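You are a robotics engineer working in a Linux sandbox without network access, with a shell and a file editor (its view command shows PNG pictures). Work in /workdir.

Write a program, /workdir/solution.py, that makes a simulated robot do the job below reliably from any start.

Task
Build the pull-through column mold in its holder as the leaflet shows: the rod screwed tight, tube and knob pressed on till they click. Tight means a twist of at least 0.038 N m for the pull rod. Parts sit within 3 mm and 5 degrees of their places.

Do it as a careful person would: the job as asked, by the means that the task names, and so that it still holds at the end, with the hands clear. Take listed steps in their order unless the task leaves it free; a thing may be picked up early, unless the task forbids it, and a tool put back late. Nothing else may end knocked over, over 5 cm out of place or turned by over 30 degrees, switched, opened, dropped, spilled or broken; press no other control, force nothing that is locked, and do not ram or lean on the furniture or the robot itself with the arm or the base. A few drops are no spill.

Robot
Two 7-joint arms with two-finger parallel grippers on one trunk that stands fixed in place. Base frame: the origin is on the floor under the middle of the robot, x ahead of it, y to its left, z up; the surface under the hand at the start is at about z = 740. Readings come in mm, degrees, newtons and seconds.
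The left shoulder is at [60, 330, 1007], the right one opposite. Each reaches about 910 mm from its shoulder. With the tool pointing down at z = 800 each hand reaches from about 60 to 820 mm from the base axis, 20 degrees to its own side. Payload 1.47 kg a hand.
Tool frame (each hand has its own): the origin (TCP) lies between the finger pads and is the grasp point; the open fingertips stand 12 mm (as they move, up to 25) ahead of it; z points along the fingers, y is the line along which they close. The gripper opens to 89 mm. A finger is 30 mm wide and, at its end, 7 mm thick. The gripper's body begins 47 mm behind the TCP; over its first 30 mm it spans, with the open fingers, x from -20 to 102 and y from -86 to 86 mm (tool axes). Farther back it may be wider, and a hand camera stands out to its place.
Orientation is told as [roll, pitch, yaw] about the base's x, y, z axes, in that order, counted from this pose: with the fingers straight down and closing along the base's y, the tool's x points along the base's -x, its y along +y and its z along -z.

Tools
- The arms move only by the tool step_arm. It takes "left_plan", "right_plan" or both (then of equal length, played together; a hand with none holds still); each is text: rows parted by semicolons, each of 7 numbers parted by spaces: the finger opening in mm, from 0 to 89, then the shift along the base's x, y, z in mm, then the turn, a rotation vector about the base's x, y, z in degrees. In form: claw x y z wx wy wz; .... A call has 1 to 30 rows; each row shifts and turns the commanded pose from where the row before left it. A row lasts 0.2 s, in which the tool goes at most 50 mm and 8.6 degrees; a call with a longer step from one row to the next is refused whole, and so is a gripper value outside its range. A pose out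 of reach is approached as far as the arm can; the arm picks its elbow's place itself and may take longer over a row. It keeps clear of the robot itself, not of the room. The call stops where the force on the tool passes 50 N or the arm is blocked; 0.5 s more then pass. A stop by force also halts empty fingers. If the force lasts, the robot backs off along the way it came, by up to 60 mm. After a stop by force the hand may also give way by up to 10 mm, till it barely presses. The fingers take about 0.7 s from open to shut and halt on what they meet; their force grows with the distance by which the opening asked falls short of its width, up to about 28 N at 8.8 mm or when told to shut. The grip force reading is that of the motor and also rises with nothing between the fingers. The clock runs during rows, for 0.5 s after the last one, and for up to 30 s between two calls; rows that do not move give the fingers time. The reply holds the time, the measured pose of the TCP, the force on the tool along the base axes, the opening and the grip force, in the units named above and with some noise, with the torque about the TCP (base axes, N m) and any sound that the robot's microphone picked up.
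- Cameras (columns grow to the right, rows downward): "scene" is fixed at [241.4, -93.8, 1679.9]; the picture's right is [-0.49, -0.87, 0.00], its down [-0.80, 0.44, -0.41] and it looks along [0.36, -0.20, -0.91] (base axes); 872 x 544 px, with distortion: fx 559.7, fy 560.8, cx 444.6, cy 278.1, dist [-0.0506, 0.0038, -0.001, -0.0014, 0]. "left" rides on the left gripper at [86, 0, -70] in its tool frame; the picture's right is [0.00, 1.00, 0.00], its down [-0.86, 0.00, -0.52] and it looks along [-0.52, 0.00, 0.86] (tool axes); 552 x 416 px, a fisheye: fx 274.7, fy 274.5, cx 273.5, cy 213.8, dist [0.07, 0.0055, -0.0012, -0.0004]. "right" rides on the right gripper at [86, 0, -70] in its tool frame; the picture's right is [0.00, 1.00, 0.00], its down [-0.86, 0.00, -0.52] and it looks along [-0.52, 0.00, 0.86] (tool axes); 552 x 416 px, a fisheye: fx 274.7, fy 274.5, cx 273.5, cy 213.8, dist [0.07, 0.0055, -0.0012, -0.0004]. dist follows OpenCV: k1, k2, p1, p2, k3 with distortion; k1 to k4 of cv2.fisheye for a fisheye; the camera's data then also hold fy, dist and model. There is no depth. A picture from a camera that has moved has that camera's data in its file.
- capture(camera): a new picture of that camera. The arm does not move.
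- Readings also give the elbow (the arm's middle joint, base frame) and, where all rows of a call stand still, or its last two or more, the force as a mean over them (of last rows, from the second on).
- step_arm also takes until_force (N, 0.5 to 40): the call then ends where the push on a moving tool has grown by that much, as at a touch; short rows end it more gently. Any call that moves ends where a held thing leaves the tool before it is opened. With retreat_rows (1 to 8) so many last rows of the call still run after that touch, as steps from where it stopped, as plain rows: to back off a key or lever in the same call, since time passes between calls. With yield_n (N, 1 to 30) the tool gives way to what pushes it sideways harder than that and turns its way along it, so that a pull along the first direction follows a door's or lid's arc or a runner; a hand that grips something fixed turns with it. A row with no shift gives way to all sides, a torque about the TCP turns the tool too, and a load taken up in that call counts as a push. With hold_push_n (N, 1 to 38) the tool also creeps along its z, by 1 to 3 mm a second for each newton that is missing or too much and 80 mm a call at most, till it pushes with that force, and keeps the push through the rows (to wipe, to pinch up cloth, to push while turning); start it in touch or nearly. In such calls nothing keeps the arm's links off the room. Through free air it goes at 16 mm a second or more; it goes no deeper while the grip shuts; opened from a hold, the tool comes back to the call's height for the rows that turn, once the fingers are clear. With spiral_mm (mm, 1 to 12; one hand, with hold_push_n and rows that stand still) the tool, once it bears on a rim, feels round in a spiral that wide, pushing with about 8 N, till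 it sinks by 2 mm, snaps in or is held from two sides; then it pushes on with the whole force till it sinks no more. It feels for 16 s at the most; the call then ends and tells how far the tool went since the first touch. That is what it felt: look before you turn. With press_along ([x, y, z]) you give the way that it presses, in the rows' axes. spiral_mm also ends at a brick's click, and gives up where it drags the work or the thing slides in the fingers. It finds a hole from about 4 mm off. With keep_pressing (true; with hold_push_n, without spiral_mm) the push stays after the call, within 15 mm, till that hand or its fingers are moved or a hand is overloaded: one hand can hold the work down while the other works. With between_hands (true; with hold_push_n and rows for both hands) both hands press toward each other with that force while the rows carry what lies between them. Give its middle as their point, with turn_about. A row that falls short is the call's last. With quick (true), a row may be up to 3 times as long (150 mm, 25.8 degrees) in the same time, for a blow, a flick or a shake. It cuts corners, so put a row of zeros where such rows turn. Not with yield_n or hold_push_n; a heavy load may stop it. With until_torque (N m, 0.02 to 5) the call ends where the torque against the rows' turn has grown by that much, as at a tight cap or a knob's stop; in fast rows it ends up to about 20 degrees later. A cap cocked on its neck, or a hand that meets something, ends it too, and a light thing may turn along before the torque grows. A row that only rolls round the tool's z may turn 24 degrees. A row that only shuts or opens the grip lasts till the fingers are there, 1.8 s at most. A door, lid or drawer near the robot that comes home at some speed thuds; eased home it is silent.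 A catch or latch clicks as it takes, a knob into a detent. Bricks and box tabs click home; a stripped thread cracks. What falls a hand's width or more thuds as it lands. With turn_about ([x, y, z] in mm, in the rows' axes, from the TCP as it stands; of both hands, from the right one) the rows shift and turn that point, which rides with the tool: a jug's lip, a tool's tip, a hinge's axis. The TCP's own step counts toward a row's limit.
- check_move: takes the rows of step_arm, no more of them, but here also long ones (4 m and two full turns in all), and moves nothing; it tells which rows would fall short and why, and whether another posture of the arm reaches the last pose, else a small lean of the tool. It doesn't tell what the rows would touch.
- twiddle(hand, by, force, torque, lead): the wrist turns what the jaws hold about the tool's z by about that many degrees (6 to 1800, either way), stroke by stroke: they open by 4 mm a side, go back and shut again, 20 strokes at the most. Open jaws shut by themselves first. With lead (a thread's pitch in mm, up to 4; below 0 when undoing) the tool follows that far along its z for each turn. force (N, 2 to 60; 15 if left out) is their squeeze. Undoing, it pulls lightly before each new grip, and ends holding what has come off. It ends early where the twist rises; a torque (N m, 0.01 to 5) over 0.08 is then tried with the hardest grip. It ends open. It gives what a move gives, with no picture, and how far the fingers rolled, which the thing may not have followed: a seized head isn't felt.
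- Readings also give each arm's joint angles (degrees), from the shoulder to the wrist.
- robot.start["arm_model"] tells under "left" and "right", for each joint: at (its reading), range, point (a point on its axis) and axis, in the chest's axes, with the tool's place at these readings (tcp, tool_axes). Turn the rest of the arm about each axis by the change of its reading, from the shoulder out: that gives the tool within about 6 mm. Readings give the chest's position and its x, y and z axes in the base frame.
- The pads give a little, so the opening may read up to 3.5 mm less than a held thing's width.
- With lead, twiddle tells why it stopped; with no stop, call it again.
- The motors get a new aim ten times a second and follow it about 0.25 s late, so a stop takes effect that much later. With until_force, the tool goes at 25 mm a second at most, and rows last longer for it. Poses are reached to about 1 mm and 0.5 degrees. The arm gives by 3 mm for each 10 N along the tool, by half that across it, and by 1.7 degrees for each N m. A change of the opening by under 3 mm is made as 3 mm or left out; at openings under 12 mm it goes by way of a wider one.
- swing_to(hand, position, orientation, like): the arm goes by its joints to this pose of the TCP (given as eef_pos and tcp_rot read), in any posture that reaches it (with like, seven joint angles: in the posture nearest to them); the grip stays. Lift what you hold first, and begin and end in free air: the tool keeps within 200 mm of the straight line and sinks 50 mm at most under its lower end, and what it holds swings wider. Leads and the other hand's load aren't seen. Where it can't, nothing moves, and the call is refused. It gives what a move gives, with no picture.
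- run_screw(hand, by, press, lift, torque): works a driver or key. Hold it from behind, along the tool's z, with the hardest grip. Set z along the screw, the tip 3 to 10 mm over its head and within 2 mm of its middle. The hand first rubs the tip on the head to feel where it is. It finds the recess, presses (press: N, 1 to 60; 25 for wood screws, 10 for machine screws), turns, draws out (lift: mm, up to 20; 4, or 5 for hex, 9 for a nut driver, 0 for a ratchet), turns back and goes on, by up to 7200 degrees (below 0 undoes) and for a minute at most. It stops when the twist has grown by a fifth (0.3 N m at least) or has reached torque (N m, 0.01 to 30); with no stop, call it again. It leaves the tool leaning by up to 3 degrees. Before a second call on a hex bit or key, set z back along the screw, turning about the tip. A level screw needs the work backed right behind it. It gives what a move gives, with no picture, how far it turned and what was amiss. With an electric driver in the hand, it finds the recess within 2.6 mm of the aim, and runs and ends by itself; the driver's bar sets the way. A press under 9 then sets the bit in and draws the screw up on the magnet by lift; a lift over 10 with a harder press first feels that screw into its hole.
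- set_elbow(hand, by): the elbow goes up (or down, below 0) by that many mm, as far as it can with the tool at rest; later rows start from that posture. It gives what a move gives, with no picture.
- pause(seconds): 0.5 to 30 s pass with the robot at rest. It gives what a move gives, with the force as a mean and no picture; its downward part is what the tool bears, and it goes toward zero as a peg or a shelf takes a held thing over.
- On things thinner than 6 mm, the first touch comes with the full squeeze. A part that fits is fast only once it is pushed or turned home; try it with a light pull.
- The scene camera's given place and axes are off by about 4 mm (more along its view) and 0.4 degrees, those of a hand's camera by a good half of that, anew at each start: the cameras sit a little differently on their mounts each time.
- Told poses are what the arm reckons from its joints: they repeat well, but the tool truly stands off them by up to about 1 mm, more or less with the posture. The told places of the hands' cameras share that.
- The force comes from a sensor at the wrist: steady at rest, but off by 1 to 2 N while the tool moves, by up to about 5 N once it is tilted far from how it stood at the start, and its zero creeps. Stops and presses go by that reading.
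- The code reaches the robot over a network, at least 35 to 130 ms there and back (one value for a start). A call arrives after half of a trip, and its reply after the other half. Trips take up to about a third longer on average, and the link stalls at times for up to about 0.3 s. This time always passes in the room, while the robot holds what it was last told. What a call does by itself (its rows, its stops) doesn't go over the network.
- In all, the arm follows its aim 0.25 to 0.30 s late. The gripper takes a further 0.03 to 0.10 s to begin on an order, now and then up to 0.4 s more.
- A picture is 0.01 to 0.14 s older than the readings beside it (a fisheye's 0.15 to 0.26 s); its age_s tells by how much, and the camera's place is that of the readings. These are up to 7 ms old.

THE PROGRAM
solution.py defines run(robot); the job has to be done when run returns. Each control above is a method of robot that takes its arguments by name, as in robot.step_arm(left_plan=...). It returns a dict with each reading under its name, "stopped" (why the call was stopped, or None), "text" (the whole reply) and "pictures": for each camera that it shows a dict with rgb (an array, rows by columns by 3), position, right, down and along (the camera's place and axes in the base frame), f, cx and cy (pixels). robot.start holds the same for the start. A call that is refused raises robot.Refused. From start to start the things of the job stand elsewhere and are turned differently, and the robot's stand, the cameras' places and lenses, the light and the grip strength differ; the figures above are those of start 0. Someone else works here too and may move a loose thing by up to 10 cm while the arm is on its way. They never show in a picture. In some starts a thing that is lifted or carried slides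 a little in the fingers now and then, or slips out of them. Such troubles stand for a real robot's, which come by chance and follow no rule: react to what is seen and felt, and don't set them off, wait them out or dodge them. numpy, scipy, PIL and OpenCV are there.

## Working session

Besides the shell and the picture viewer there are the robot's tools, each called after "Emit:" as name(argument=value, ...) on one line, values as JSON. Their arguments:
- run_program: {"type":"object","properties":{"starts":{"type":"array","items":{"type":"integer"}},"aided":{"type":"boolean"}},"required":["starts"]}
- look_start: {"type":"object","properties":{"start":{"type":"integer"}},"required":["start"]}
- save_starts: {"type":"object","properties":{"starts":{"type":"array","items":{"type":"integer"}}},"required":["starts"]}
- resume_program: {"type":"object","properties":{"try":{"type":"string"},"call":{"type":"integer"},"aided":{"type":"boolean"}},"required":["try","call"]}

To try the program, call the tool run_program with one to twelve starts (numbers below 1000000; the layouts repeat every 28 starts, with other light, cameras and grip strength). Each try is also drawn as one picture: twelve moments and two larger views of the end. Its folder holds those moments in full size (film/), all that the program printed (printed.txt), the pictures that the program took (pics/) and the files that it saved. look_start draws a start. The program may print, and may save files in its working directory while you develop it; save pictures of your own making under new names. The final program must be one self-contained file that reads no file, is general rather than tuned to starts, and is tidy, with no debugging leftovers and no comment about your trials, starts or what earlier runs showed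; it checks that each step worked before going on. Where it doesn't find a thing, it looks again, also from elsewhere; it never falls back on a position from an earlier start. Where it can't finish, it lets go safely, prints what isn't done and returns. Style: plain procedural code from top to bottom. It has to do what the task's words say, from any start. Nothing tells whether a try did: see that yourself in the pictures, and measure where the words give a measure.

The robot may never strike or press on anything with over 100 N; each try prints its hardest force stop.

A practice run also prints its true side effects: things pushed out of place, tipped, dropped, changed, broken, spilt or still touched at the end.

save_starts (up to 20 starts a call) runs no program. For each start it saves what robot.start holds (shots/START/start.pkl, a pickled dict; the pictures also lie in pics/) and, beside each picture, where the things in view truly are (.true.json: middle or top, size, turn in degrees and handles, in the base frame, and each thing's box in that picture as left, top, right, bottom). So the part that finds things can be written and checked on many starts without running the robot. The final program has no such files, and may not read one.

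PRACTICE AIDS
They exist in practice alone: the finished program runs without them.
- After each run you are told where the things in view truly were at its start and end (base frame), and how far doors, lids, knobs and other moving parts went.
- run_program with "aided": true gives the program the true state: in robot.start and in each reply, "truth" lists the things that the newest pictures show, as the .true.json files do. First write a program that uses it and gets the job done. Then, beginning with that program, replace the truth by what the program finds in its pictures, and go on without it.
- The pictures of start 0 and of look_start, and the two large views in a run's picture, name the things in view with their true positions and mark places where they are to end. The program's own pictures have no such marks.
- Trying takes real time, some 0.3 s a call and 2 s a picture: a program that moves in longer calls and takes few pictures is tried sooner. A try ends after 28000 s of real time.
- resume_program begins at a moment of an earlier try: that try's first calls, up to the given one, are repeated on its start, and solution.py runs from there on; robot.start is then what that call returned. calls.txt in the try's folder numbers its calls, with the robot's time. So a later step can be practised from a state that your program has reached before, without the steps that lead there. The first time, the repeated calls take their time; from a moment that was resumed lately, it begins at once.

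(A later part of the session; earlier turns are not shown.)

View /workdir/w/leaf0.png

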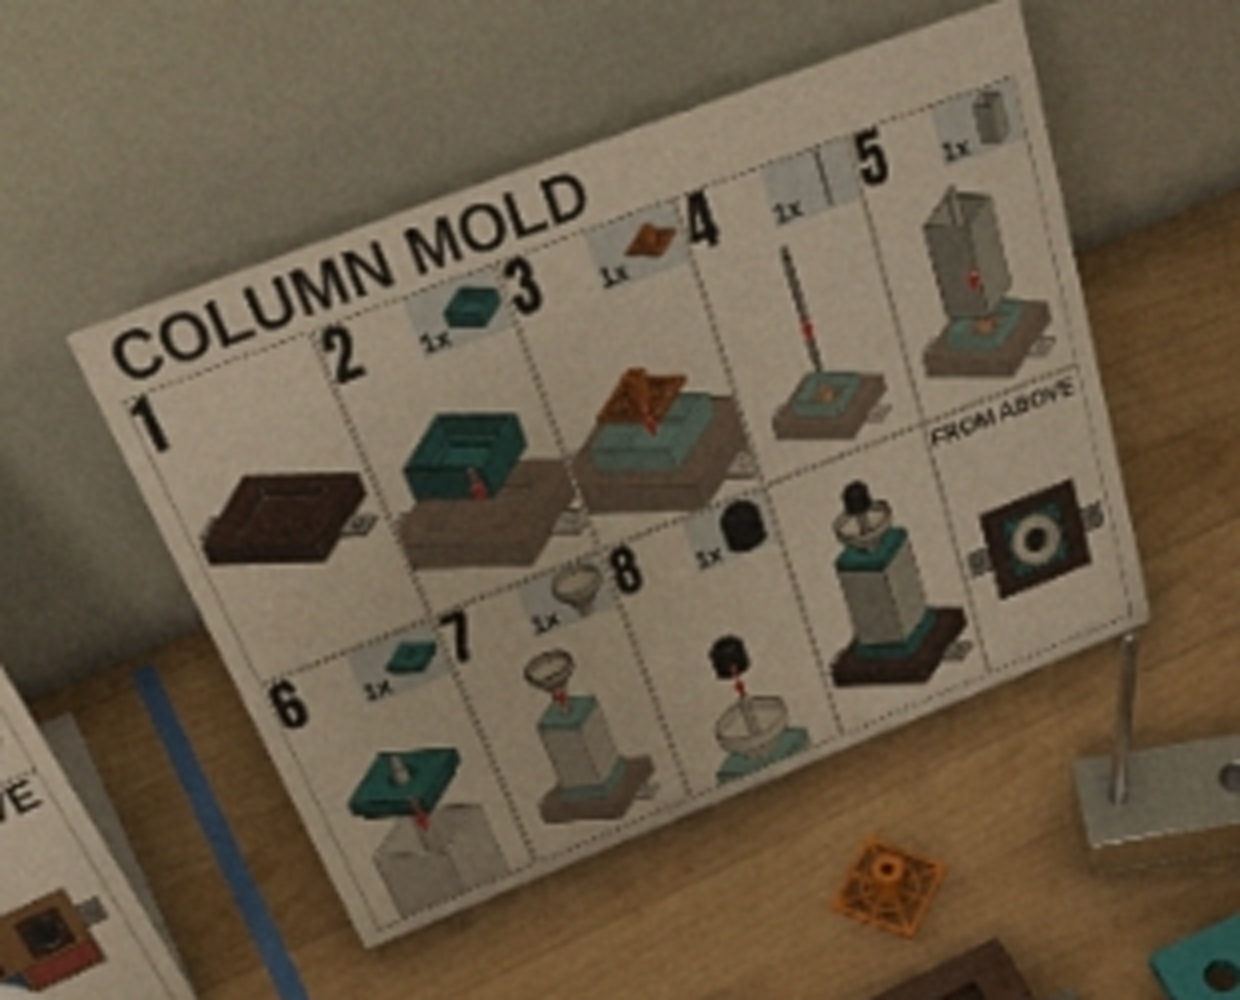

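View /workdir/w/sc0.png

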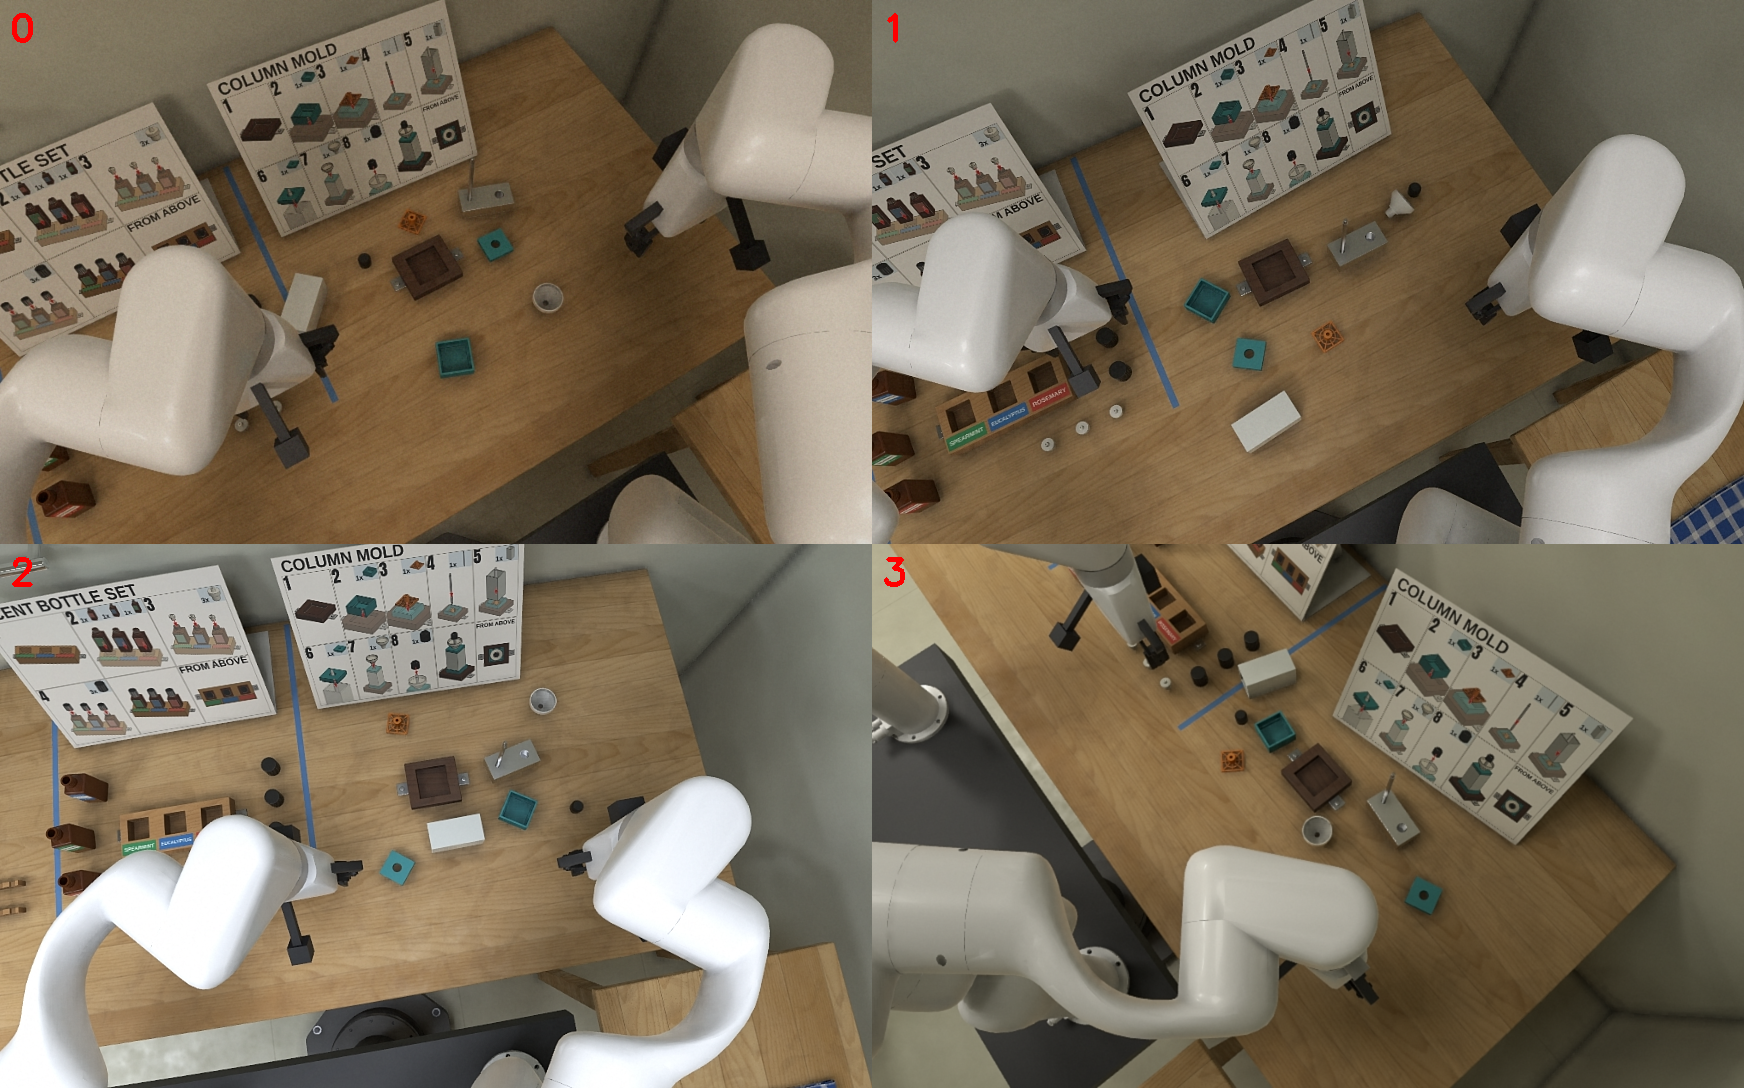

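View /workdir/w/sc4.png

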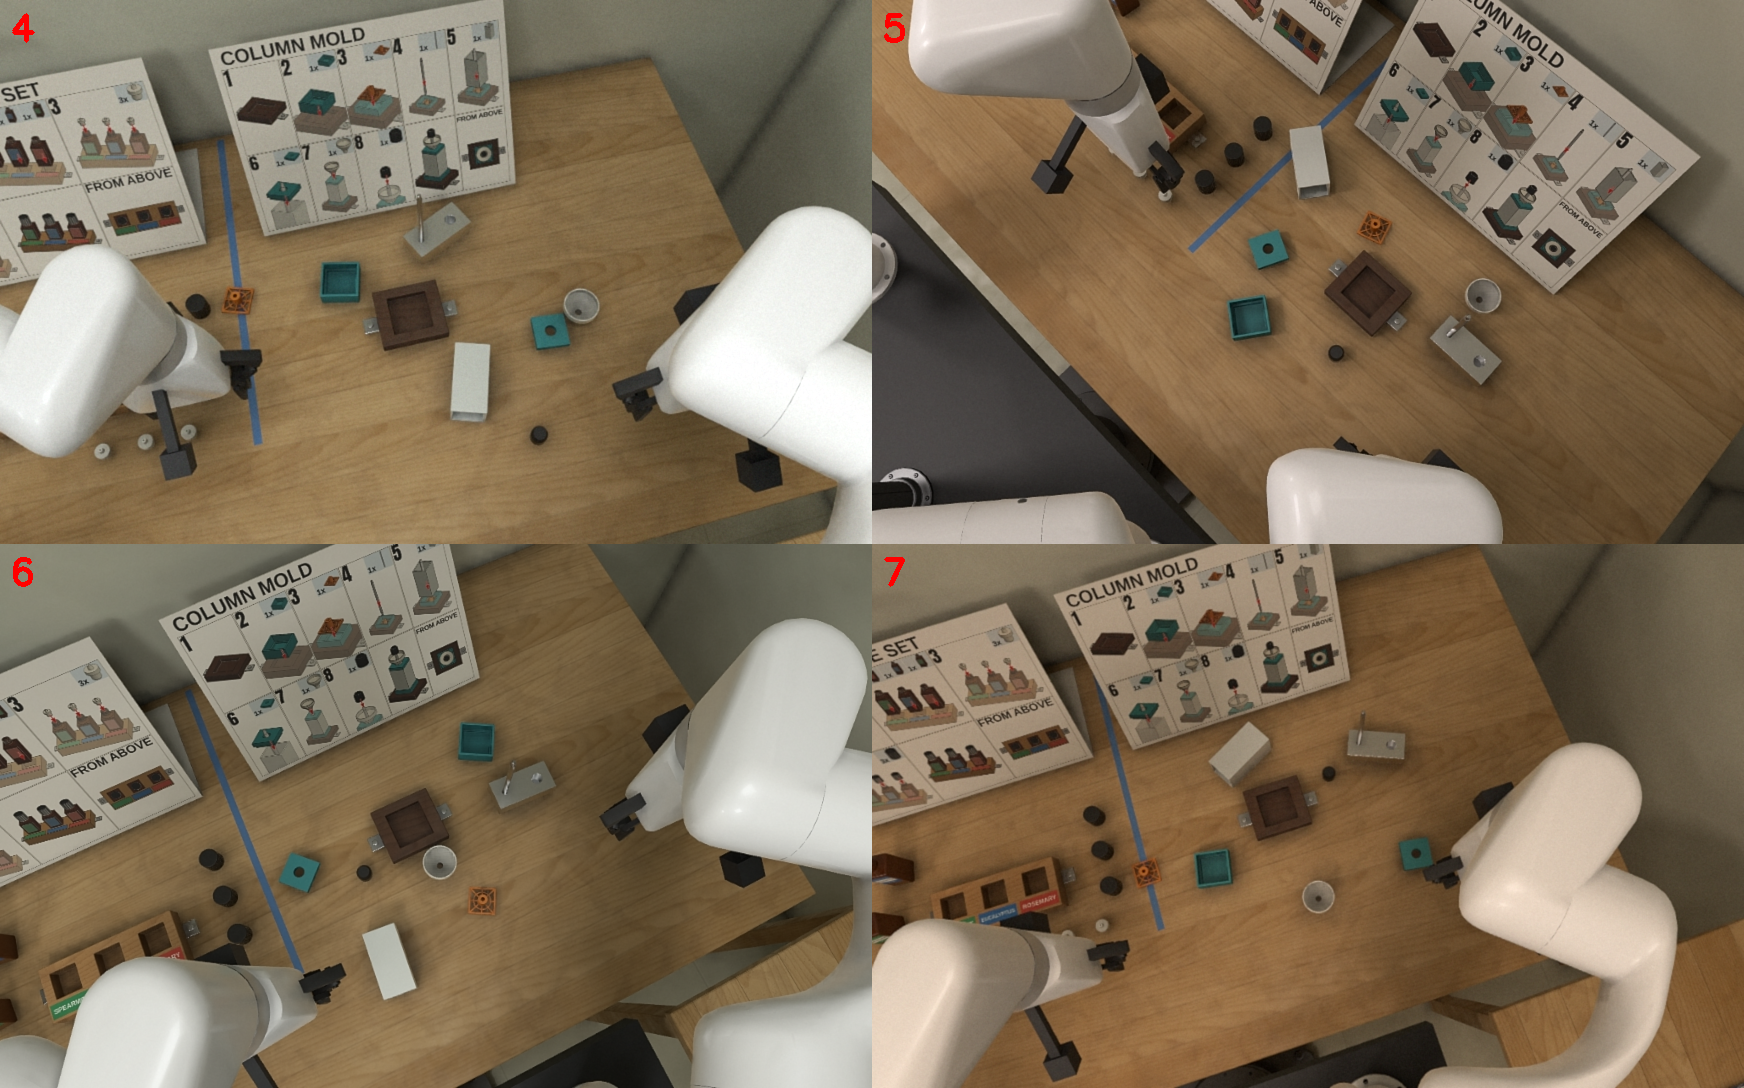

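View /workdir/w/sc12.png

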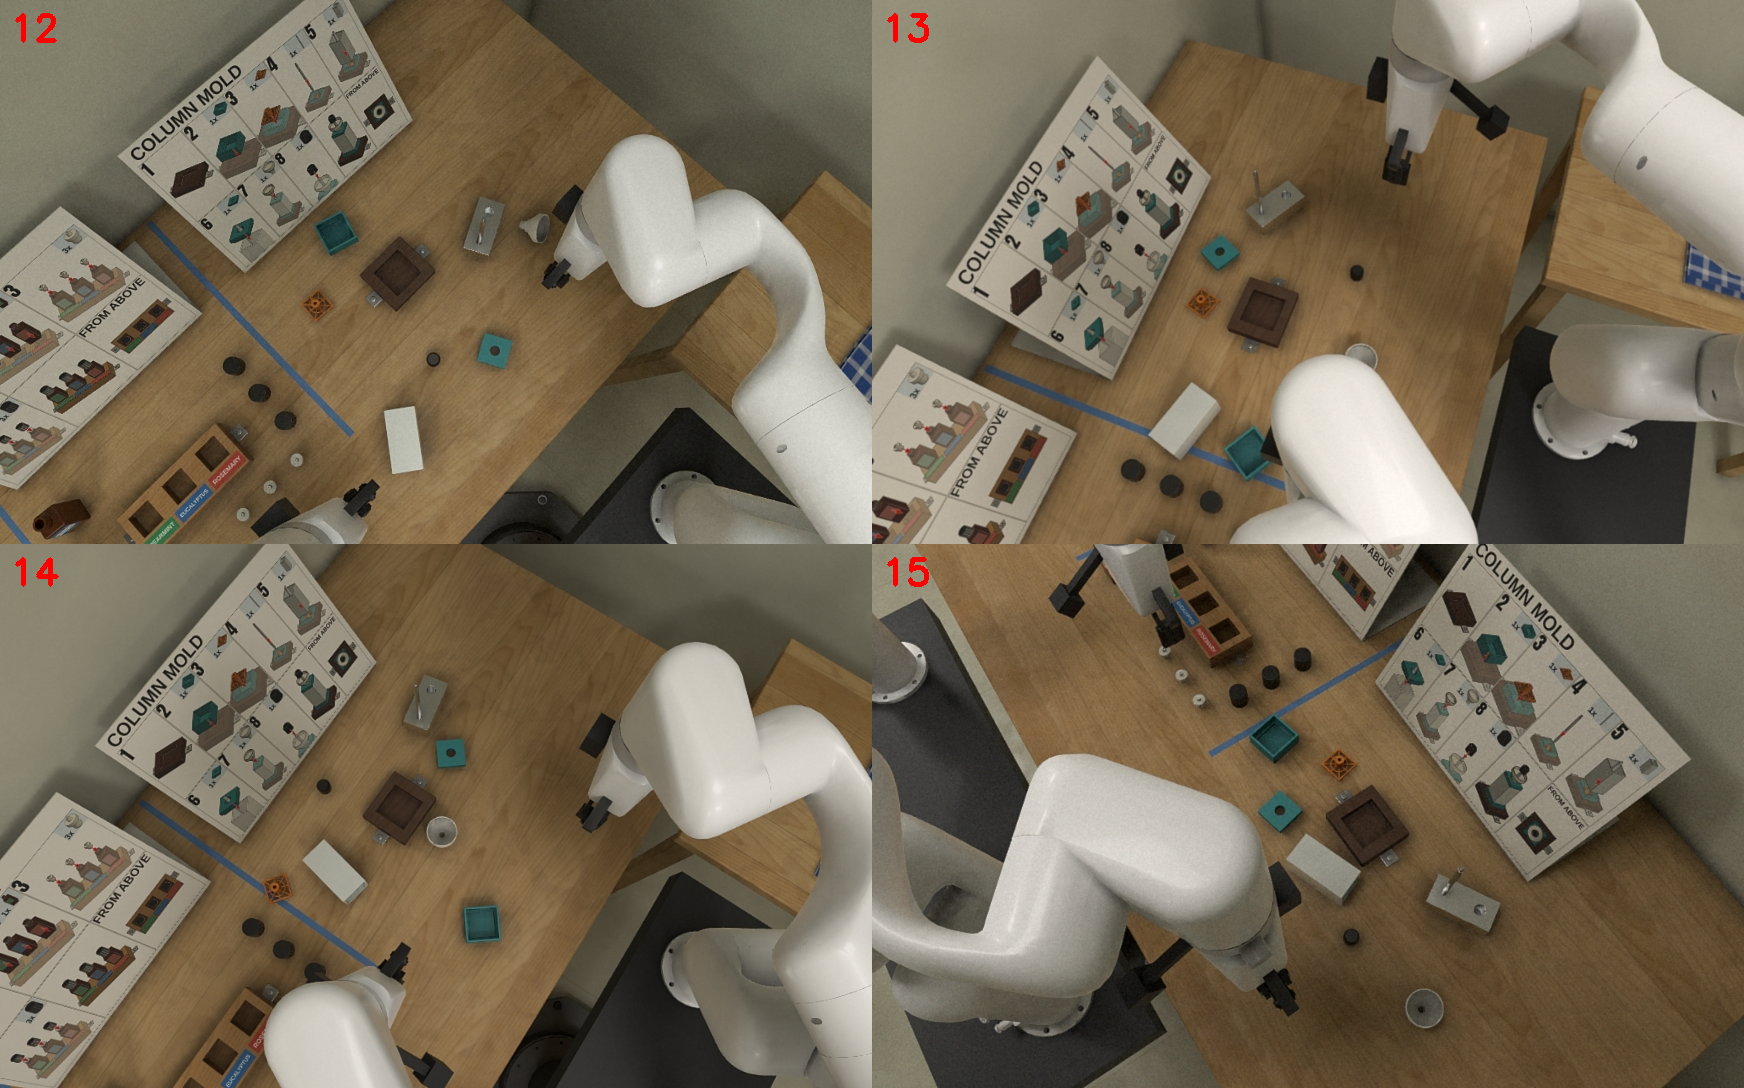

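View /workdir/w/sc24.png

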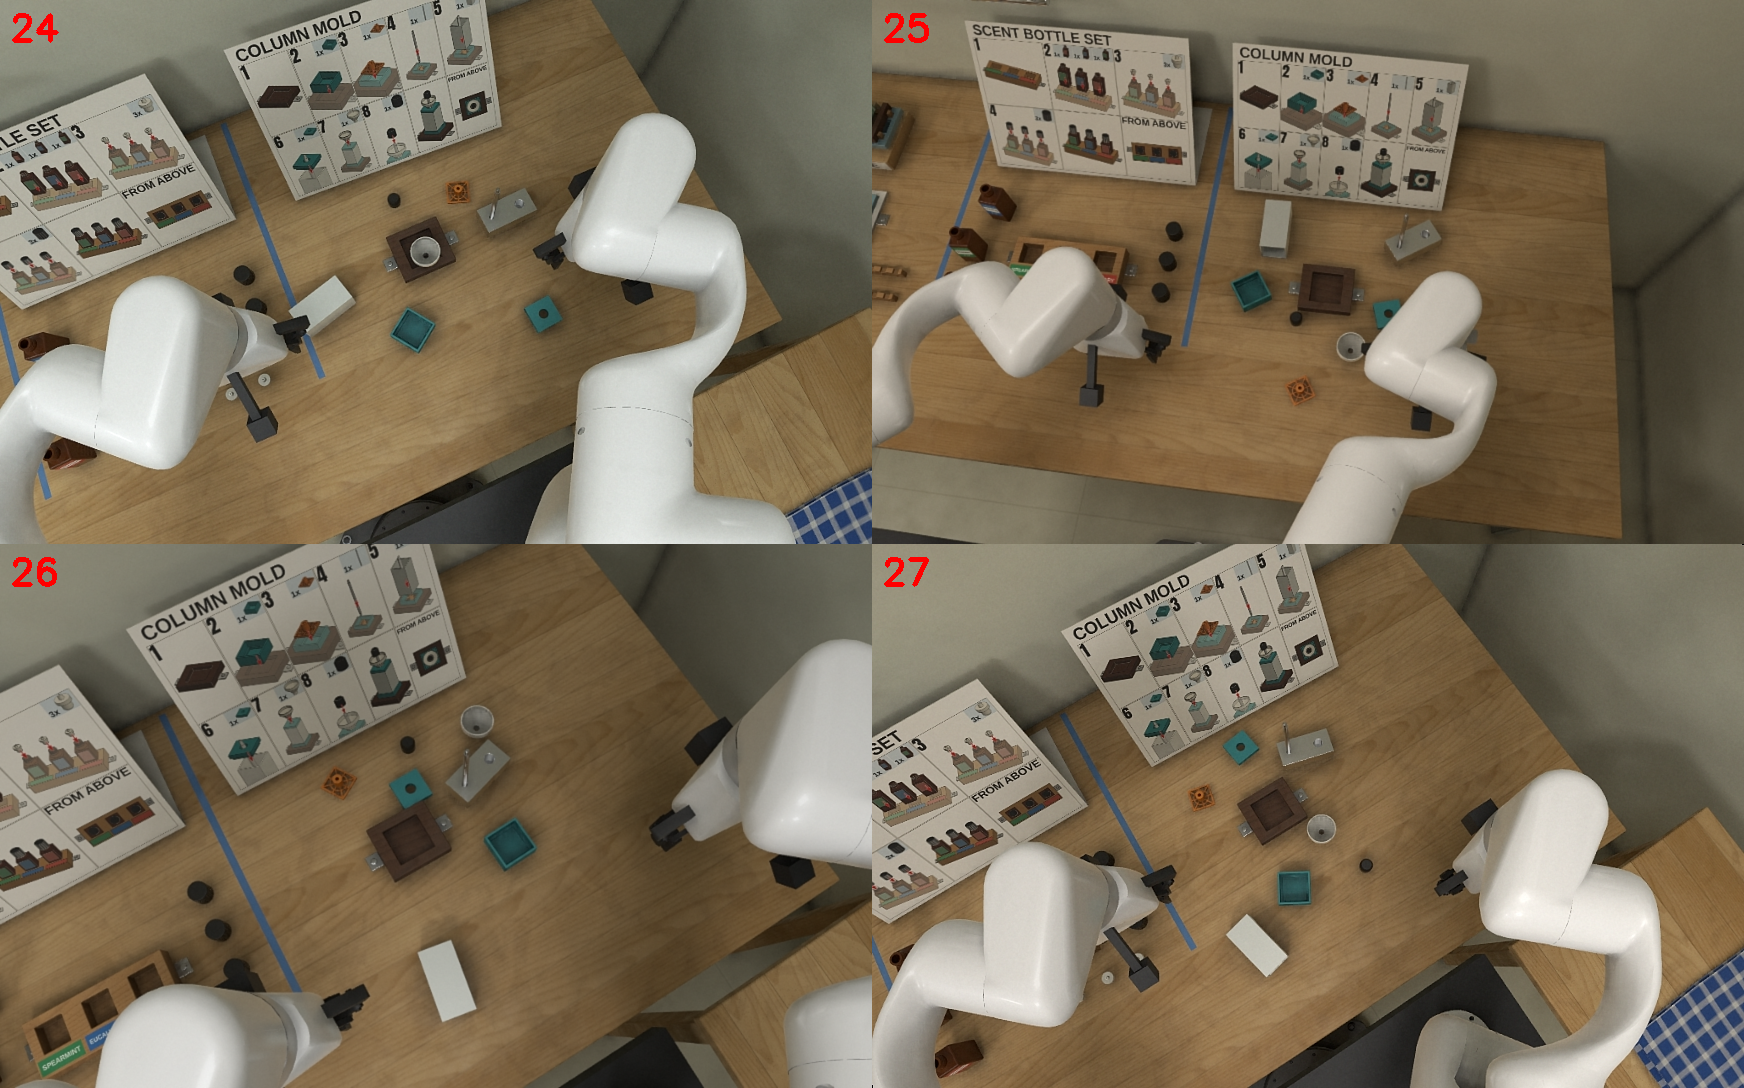

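Emit:
look_start(start=24)

```text
time_s: 0.0
left_eef_pos: [462.1, -9.3, 1024.5]
left_tcp_rot: [0.0, 0.0, -0.1]
left_contact_force: [0.0, 0.0, 0.0]
left_moment: [0.0, 0.0, 0.0]
left_opening: 88.9
left_grip_force: 0.1
left_joint angles: [28.9, 9.6, 12.4, 96.0, -2.1, 74.7, -138.5]
left_elbow: [141.2, 271.9, 1287.1]
right_eef_pos: [426.6, -460.5, 1019.2]
right_tcp_rot: [0.1, 0.0, -0.2]
right_contact_force: [0.0, 0.0, 0.0]
right_moment: [0.0, 0.0, 0.0]
right_opening: 88.9
right_grip_force: 0.1
right_joint angles: [-71.9, -25.2, 44.2, 125.2, 18.0, 74.3, 144.6]
right_elbow: [66.8, -232.8, 1288.0]
chest position: [-0.1, -0.1, 1007.0]
chest axes: [[1.0, 0.0004, 0.0], [-0.0004, 1.0, 0.0], [0.0, 0.0, 1.0]]
pictures: runs/003_start24/pics/000_scene.png, runs/003_start24/pics/000_right.png, runs/003_start24/pics/000_left.png
```

View /workdir/runs/003_start24/pics/000_scene.png

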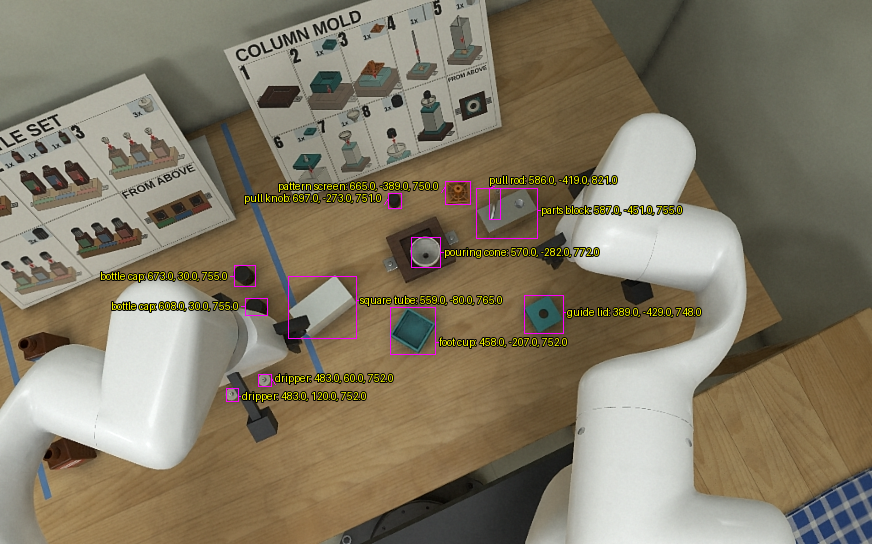

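```bash
cd /workdir; ls -R runs pics| head -30; python3 - <<'E'
import pickle,numpy as np
for s in range(28):
    d=pickle.load(open(f'/workdir/shots/{s}/start.pkl','rb'))
    p=d['pictures']['scene']
    print(s,d['left_eef_pos'],d['right_eef_pos'],d['right_joint angles'],p['position'],p['f'],p['rgb'].shape, d['chest position'], d['pictures']['right']['f'])
E
```

```text
pics:

runs:
003_start24

runs/003_start24:
pics

runs/003_start24/pics:
000_left.json
000_left.png
000_right.json
000_right.png
000_scene.json
000_scene.png
0 [462.5, -3.8, 1052.6] [403.3, -498.6, 1081.2] [-67.4, -23.3, 33.1, 116.8, 12.5, 83.0, 141.9] [ 241.4  -93.8 1679.9] 559.7 (544, 872, 3) [-0.1, 0.2, 1006.9] 274.7
1 [542.0, -1.3, 994.0] [316.8, -488.9, 1085.3] [-53.7, -35.9, 15.2, 128.0, 8.8, 86.9, 138.2] [ 237.8 -186.3 1710.8] 573.1 (544, 872, 3) [-0.0, 0.0, 1006.9] 274.7
2 [456.2, -78.7, 1010.7] [414.2, -489.2, 1042.4] [-67.3, -22.6, 36.1, 122.1, 13.5, 76.8, 143.5] [ 366.2 -249.  1731.6] 518.3 (544, 872, 3) [-0.0, 0.0, 1006.8] 274.7
3 [462.6, -11.2, 993.4] [389.1, -535.3, 1011.6] [-56.4, -18.6, 21.5, 127.1, 7.1, 70.5, 141.7] [ 350.1 -567.1 1680.5] 539.3 (544, 872, 3) [0.0, 0.1, 1007.1] 274.7
4 [500.0, -21.1, 991.2] [358.1, -496.4, 1091.3] [-62.3, -29.7, 24.5, 121.3, 11.9, 86.2, 138.4] [ 228.  -227.  1721.2] 703.7 (544, 872, 3) [-0.0, 0.2, 1007.1] 274.7
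5 [462.9, -12.8, 1041.7] [382.1, -479.9, 1016.3] [-68.2, -30.2, 35.4, 131.3, 17.6, 74.9, 138.6] [ 355.8 -395.  1727.6] 657.7 (544, 872, 3) [0.1, -0.1, 1006.9] 274.7
6 [387.2, -58.5, 1064.3] [401.9, -498.7, 1087.5] [-67.5, -23.1, 32.8, 115.7, 12.4, 84.2, 141.9] [ 331.8 -213.9 1668. ] 587.4 (544, 872, 3) [0.2, -0.0, 1007.0] 274.7
7 [387.8, -46.4, 1052.4] [358.4, -531.4, 1086.9] [-54.6, -24.0, 16.1, 119.6, 6.6, 83.6, 139.4] [ 301.9 -316.8 1738.8] 586.5 (544, 872, 3) [0.0, 0.0, 1006.9] 274.7
8 [462.8, -1.5, 1086.8] [380.8, -439.2, 1091.9] [-61.8, -32.8, 30.9, 121.3, 16.2, 87.8, 144.2] [ 238.1 -179.  1774.4] 703.7 (544, 872, 3) [0.1, 0.0, 1007.2] 274.7
9 [447.0, 433.2, 1058.1] [422.8, -481.7, 1058.8] [-65.8, -21.5, 36.0, 118.7, 12.6, 79.2, 145.8] [-347.6 -888.9 1593.1] 703.7 (544, 872, 3) [-0.0, -0.1, 1006.9] 274.7
10 [387.4, -58.7, 1055.8] [440.1, -489.0, 999.4] [-70.5, -17.3, 43.0, 124.3, 12.6, 68.9, 146.6] [ 282.9 -218.7 1768.9] 690.9 (544, 872, 3) [0.2, -0.0, 1006.9] 274.7
11 [462.9, 5.2, 1025.4] [352.7, -474.0, 986.1] [-62.5, -34.3, 30.3, 140.3, 17.5, 71.0, 137.4] [ 327.1 -367.4 1698. ] 703.7 (544, 872, 3) [-0.0, 0.1, 1007.0] 274.7
12 [462.0, 23.7, 1073.1] [477.3, -439.9, 1006.2] [-61.6, -12.2, 43.3, 119.7, 8.8, 69.4, 157.9] [ 455.3 -156.  1765.5] 594.8 (544, 872, 3) [-0.1, -0.1, 1007.0] 274.7
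13 [385.1, -71.9, 1065.5] [426.7, -486.2, 1075.4] [-73.0, -21.8, 40.9, 114.7, 14.3, 82.4, 143.7] [ 362.5   14.3 1687.8] 602.5 (544, 872, 3) [0.0, -0.2, 1007.1] 274.7
14 [462.9, -3.9, 1079.0] [369.8, -385.4, 1078.0] [-58.5, -40.6, 32.8, 126.8, 20.7, 89.0, 147.2] [ 418.6  -92.3 1780. ] 604.2 (544, 872, 3) [-0.1, -0.0, 1007.2] 274.7
15 [459.8, -51.2, 1011.4] [335.7, -493.6, 1068.2] [-58.1, -33.5, 20.1, 128.5, 11.0, 83.5, 137.7] [ 333.6 -618.3 1667.9] 625.8 (544, 872, 3) [0.1, -0.1, 1007.1] 274.7
16 [462.2, 9.9, 1034.2] [446.9, -463.0, 1074.9] [-69.4, -19.5, 42.1, 113.3, 13.2, 81.6, 149.2] [ 385.9 -211.5 1734. ] 586.6 (544, 872, 3) [0.1, 0.0, 1006.8] 274.7
17 [463.0, 5.2, 1048.8] [431.6, -474.1, 1025.7] [-79.4, -25.4, 48.9, 122.5, 19.5, 75.6, 141.7] [ 368.1 -261.2 1690.6] 564.5 (544, 872, 3) [-0.2, 0.0, 1006.9] 274.7
18 [462.5, -8.1, 1011.6] [439.8, -466.1, 996.1] [-73.7, -21.3, 47.7, 126.0, 16.7, 69.6, 146.0] [ 230.7  -74.7 2050.2] 703.7 (544, 872, 3) [0.0, -0.1, 1007.1] 274.7
19 [390.2, -34.0, 1058.7] [470.3, -472.0, 984.5] [-61.9, -9.7, 40.4, 121.9, 7.0, 65.8, 155.2] [ 363.4 -263.2 1749.2] 675.2 (544, 872, 3) [-0.0, 0.1, 1007.1] 274.7
20 [391.1, -24.4, 1091.5] [437.7, -468.2, 1036.3] [-81.1, -25.8, 50.7, 120.2, 20.1, 77.7, 142.1] [ 383.9  -31.  1711.7] 703.7 (544, 872, 3) [-0.0, 0.0, 1006.9] 274.7
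21 [462.9, 0.7, 1061.3] [419.1, -484.9, 1035.5] [-66.9, -22.1, 36.9, 122.7, 13.5, 75.6, 144.6] [ 302.8 -143.3 1731.6] 575.5 (544, 872, 3) [0.1, 0.1, 1006.8] 274.7
22 [387.9, -54.1, 1072.7] [380.3, -404.5, 1084.2] [-60.6, -36.9, 33.1, 123.9, 19.3, 88.3, 146.4] [ 397.6 -340.5 1746.3] 474.2 (544, 872, 3) [0.0, -0.1, 1007.0] 274.7
23 [462.9, -21.5, 1074.6] [368.4, -533.0, 1091.8] [-56.0, -22.3, 18.0, 117.2, 6.8, 84.1, 139.9] [ 226.2 -149.3 1736.6] 659.1 (544, 872, 3) [-0.2, 0.1, 1007.0] 274.7
24 [462.1, -9.3, 1024.5] [426.6, -460.5, 1019.2] [-71.9, -25.2, 44.2, 125.2, 18.0, 74.3, 144.6] [ 288.  -191.5 1758.8] 575.0 (544, 872, 3) [-0.1, -0.1, 1007.0] 274.7
25 [462.7, 1.8, 991.8] [482.5, -433.4, 993.3] [-59.7, -10.5, 43.0, 120.7, 7.7, 67.2, 159.8] [ 186.2 -317.5 1992.4] 703.7 (544, 872, 3) [-0.1, -0.2, 1007.2] 274.7
26 [386.1, -65.4, 1076.6] [376.6, -535.4, 1049.0] [-57.9, -21.4, 20.9, 123.1, 7.6, 77.0, 140.0] [ 332.2 -196.9 1684.2] 634.3 (544, 872, 3) [-0.1, -0.0, 1007.0] 274.7
27 [496.4, -30.6, 1021.6] [303.0, -452.9, 1030.7] [-54.9, -44.7, 19.9, 141.1, 14.0, 82.1, 137.5] [ 308.  -202.2 1762.2] 559.1 (544, 872, 3) [0.2, 0.1, 1007.0] 274.7
```

```bash
cd /workdir; python3 -c "
import pickle,cv2,numpy as np
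ims=[]
for s in [8,9,10,11,16,17,18,19,20,21,22,23]:
    d=pickle.load(open(f'shots/{s}/start.pkl','rb'))
    im=d['pictures']['scene']['rgb'][:,:,::-1].copy()
    cv2.putText(im,str(s),(10,40),0,1.2,(0,0,255),3)
    ims.append(cv2.resize(im,None,fx=.7,fy=.7,interpolation=cv2.INTER_AREA))
cv2.imwrite('w/a.png',np.vstack([np.hstack(ims[k:k+3]) for k in range(0,12,3)]))
"
```

```text
(no output)
```

View /workdir/w/a.png

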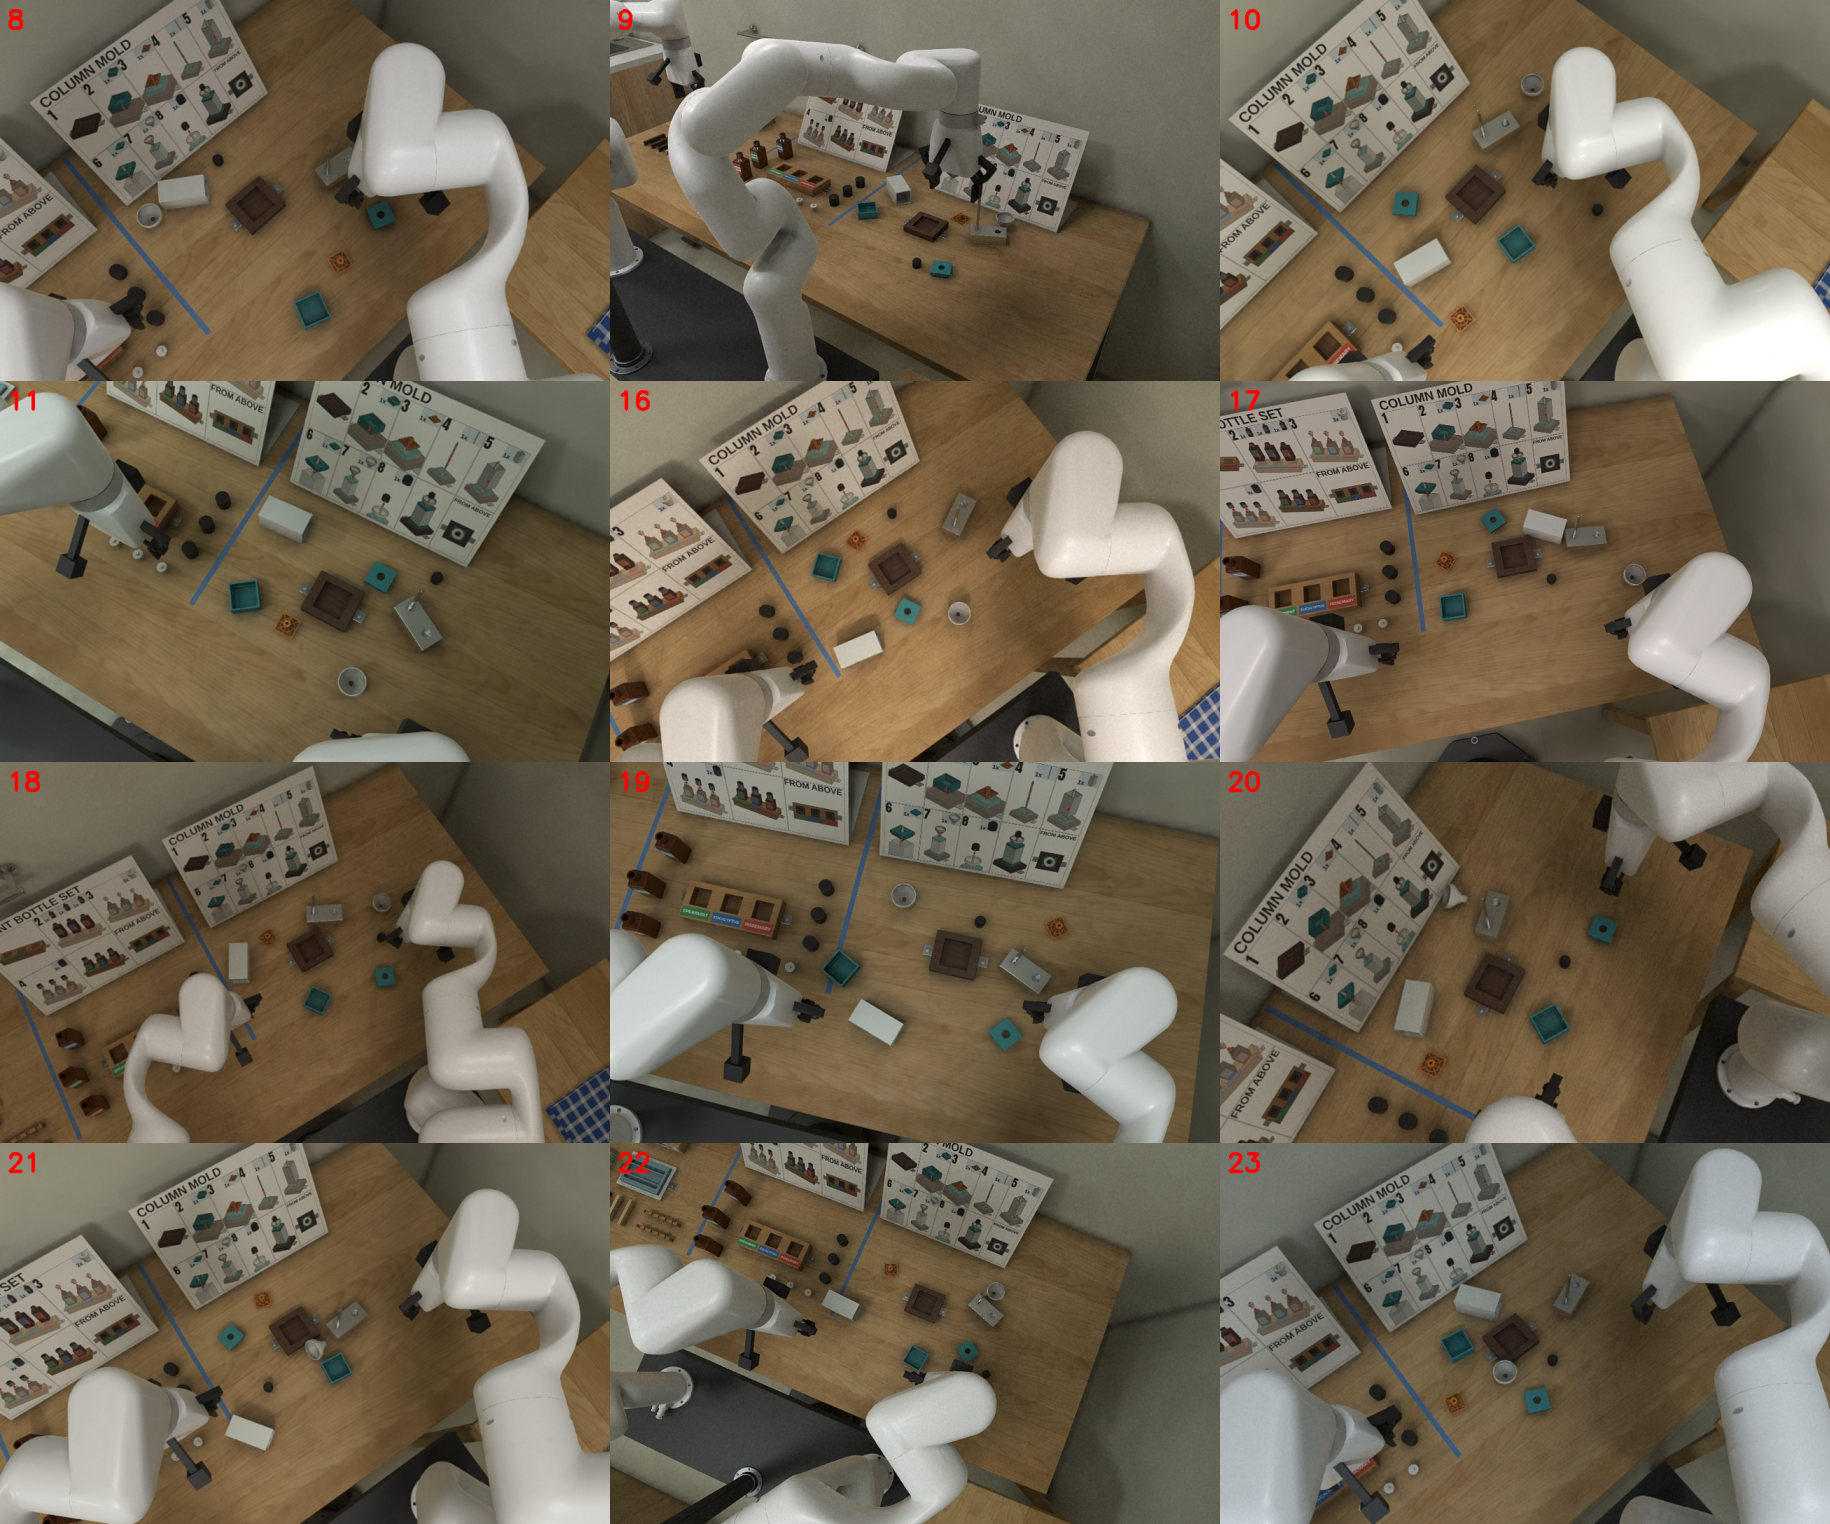

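```bash
cd /workdir; cat > lib0.py <<'E'
import numpy as np, cv2, pickle, time
from scipy.spatial.transform import Rotation as Rot
DOWN=np.diag([-1.,1,-1])
S={}
def rot(axis,deg):
    a=np.array(axis,float); return Rot.from_rotvec(a/np.linalg.norm(a)*np.radians(deg)).as_matrix()
def Rz(d): return rot([0,0,1],d)
def Ry(d): return rot([0,1,0],d)
def Rx(d): return rot([1,0,0],d)
def pose(h='right'):
    r=S['r']; return np.array(r[h+'_eef_pos']), Rot.from_euler('xyz',r[h+'_tcp_rot'],degrees=True).as_matrix()@DOWN
def note(r,tag=''):
    S['r']=r
    if r.get('truth'): S['truth']=r['truth']
    h=S.get('h','right')
    extra=[l for l in r['text'].split('\n') if not l.startswith(('left_','right_','chest','time_s'))]
    print(tag,r['time_s'],r[h+'_eef_pos'],r[h+'_tcp_rot'],'F',r[h+'_contact_force'],'M',r[h+'_moment'],'o',r[h+'_opening'],r[h+'_grip_force'],'J',r[h+'_joint angles'],r['stopped'],extra,list(r.get('pictures',{})))
    return r
def rows(p,R,g,h='right',v=45,w=8,tail=0):
    p0,R0=pose(h)
    d=np.array(p,float)-p0; rv=Rot.from_matrix(R@R0.T).as_rotvec(degrees=True)
    n=int(max(1,np.ceil(np.linalg.norm(d)/v),np.ceil(np.linalg.norm(rv)/w)))
    row=' '.join(f'{x:.3f}' for x in [g,*(d/n),*(rv/n)])
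    return [row]*n+[f'{g} 0 0 0 0 0 0']*tail
def go(p,R=None,g=None,h='right',v=45,w=8,tail=0,**kw):
    if R is None: R=pose(h)[1]
    if g is None: g=S.get('g'+h,89)
    S['g'+h]=g
    rs=rows(p,R,g,h,v,w,tail)
    while rs:
        r=note(S['robot'].step_arm(**{h+'_plan':';'.join(rs[:30])},**kw),'go')
        rs=rs[30:]
        if r['stopped']: break
    return r
def shot(name,cam='right'):
    r=S['robot'].capture(camera=cam)
    if r.get('truth'): S['truth']=r['truth']
    p=r['pictures'][cam]
    p=dict(p); p['tcp']=pose(); p['truth']=r.get('truth')
    pickle.dump(p,open(name+'.pkl','wb'))
    cv2.imwrite(name+'.png',p['rgb'][:,:,::-1])
    return p
def init(robot):
    S['robot']=robot; S['r']=robot.start
def truth(robot):
    t=robot.start['truth']
    return t
E
cat > mk.sh <<'E'
#!/bin/bash
cat "$@" > /workdir/solution.py
E
chmod +x mk.sh
cat > e1.py <<'E'
def run(robot):
    init(robot)
    print(robot.start['truth'])
    print([m for m in dir(robot) if not m.startswith('_')])
    T=robot.start['truth']
    T=T['things'] if isinstance(T,dict) and 'things' in T else T
    T={t['name']:t for t in T}
    go([420,250,1100],DOWN,h='left')
    go([450,-300,1050],DOWN)
    print(S['r']['text'])
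    shot('over')
    for n in ['foot cup','pattern screen','guide lid','pouring cone','pull knob','square tube','holder','parts block']:
        c=np.array(T[n]['centre']) if n in T else np.array([620,-280,750.])
        z=pose()[0][2]
        go([c[0]-10,c[1],960],DOWN)
        if n!='parts block':
            go([c[0]-10,c[1],820],DOWN,tail=2)
        shot(n.replace(' ','_'))
        go([c[0]-10,c[1],960],DOWN)
E
./mk.sh lib0.py e1.py
```

```text
(no output)
```

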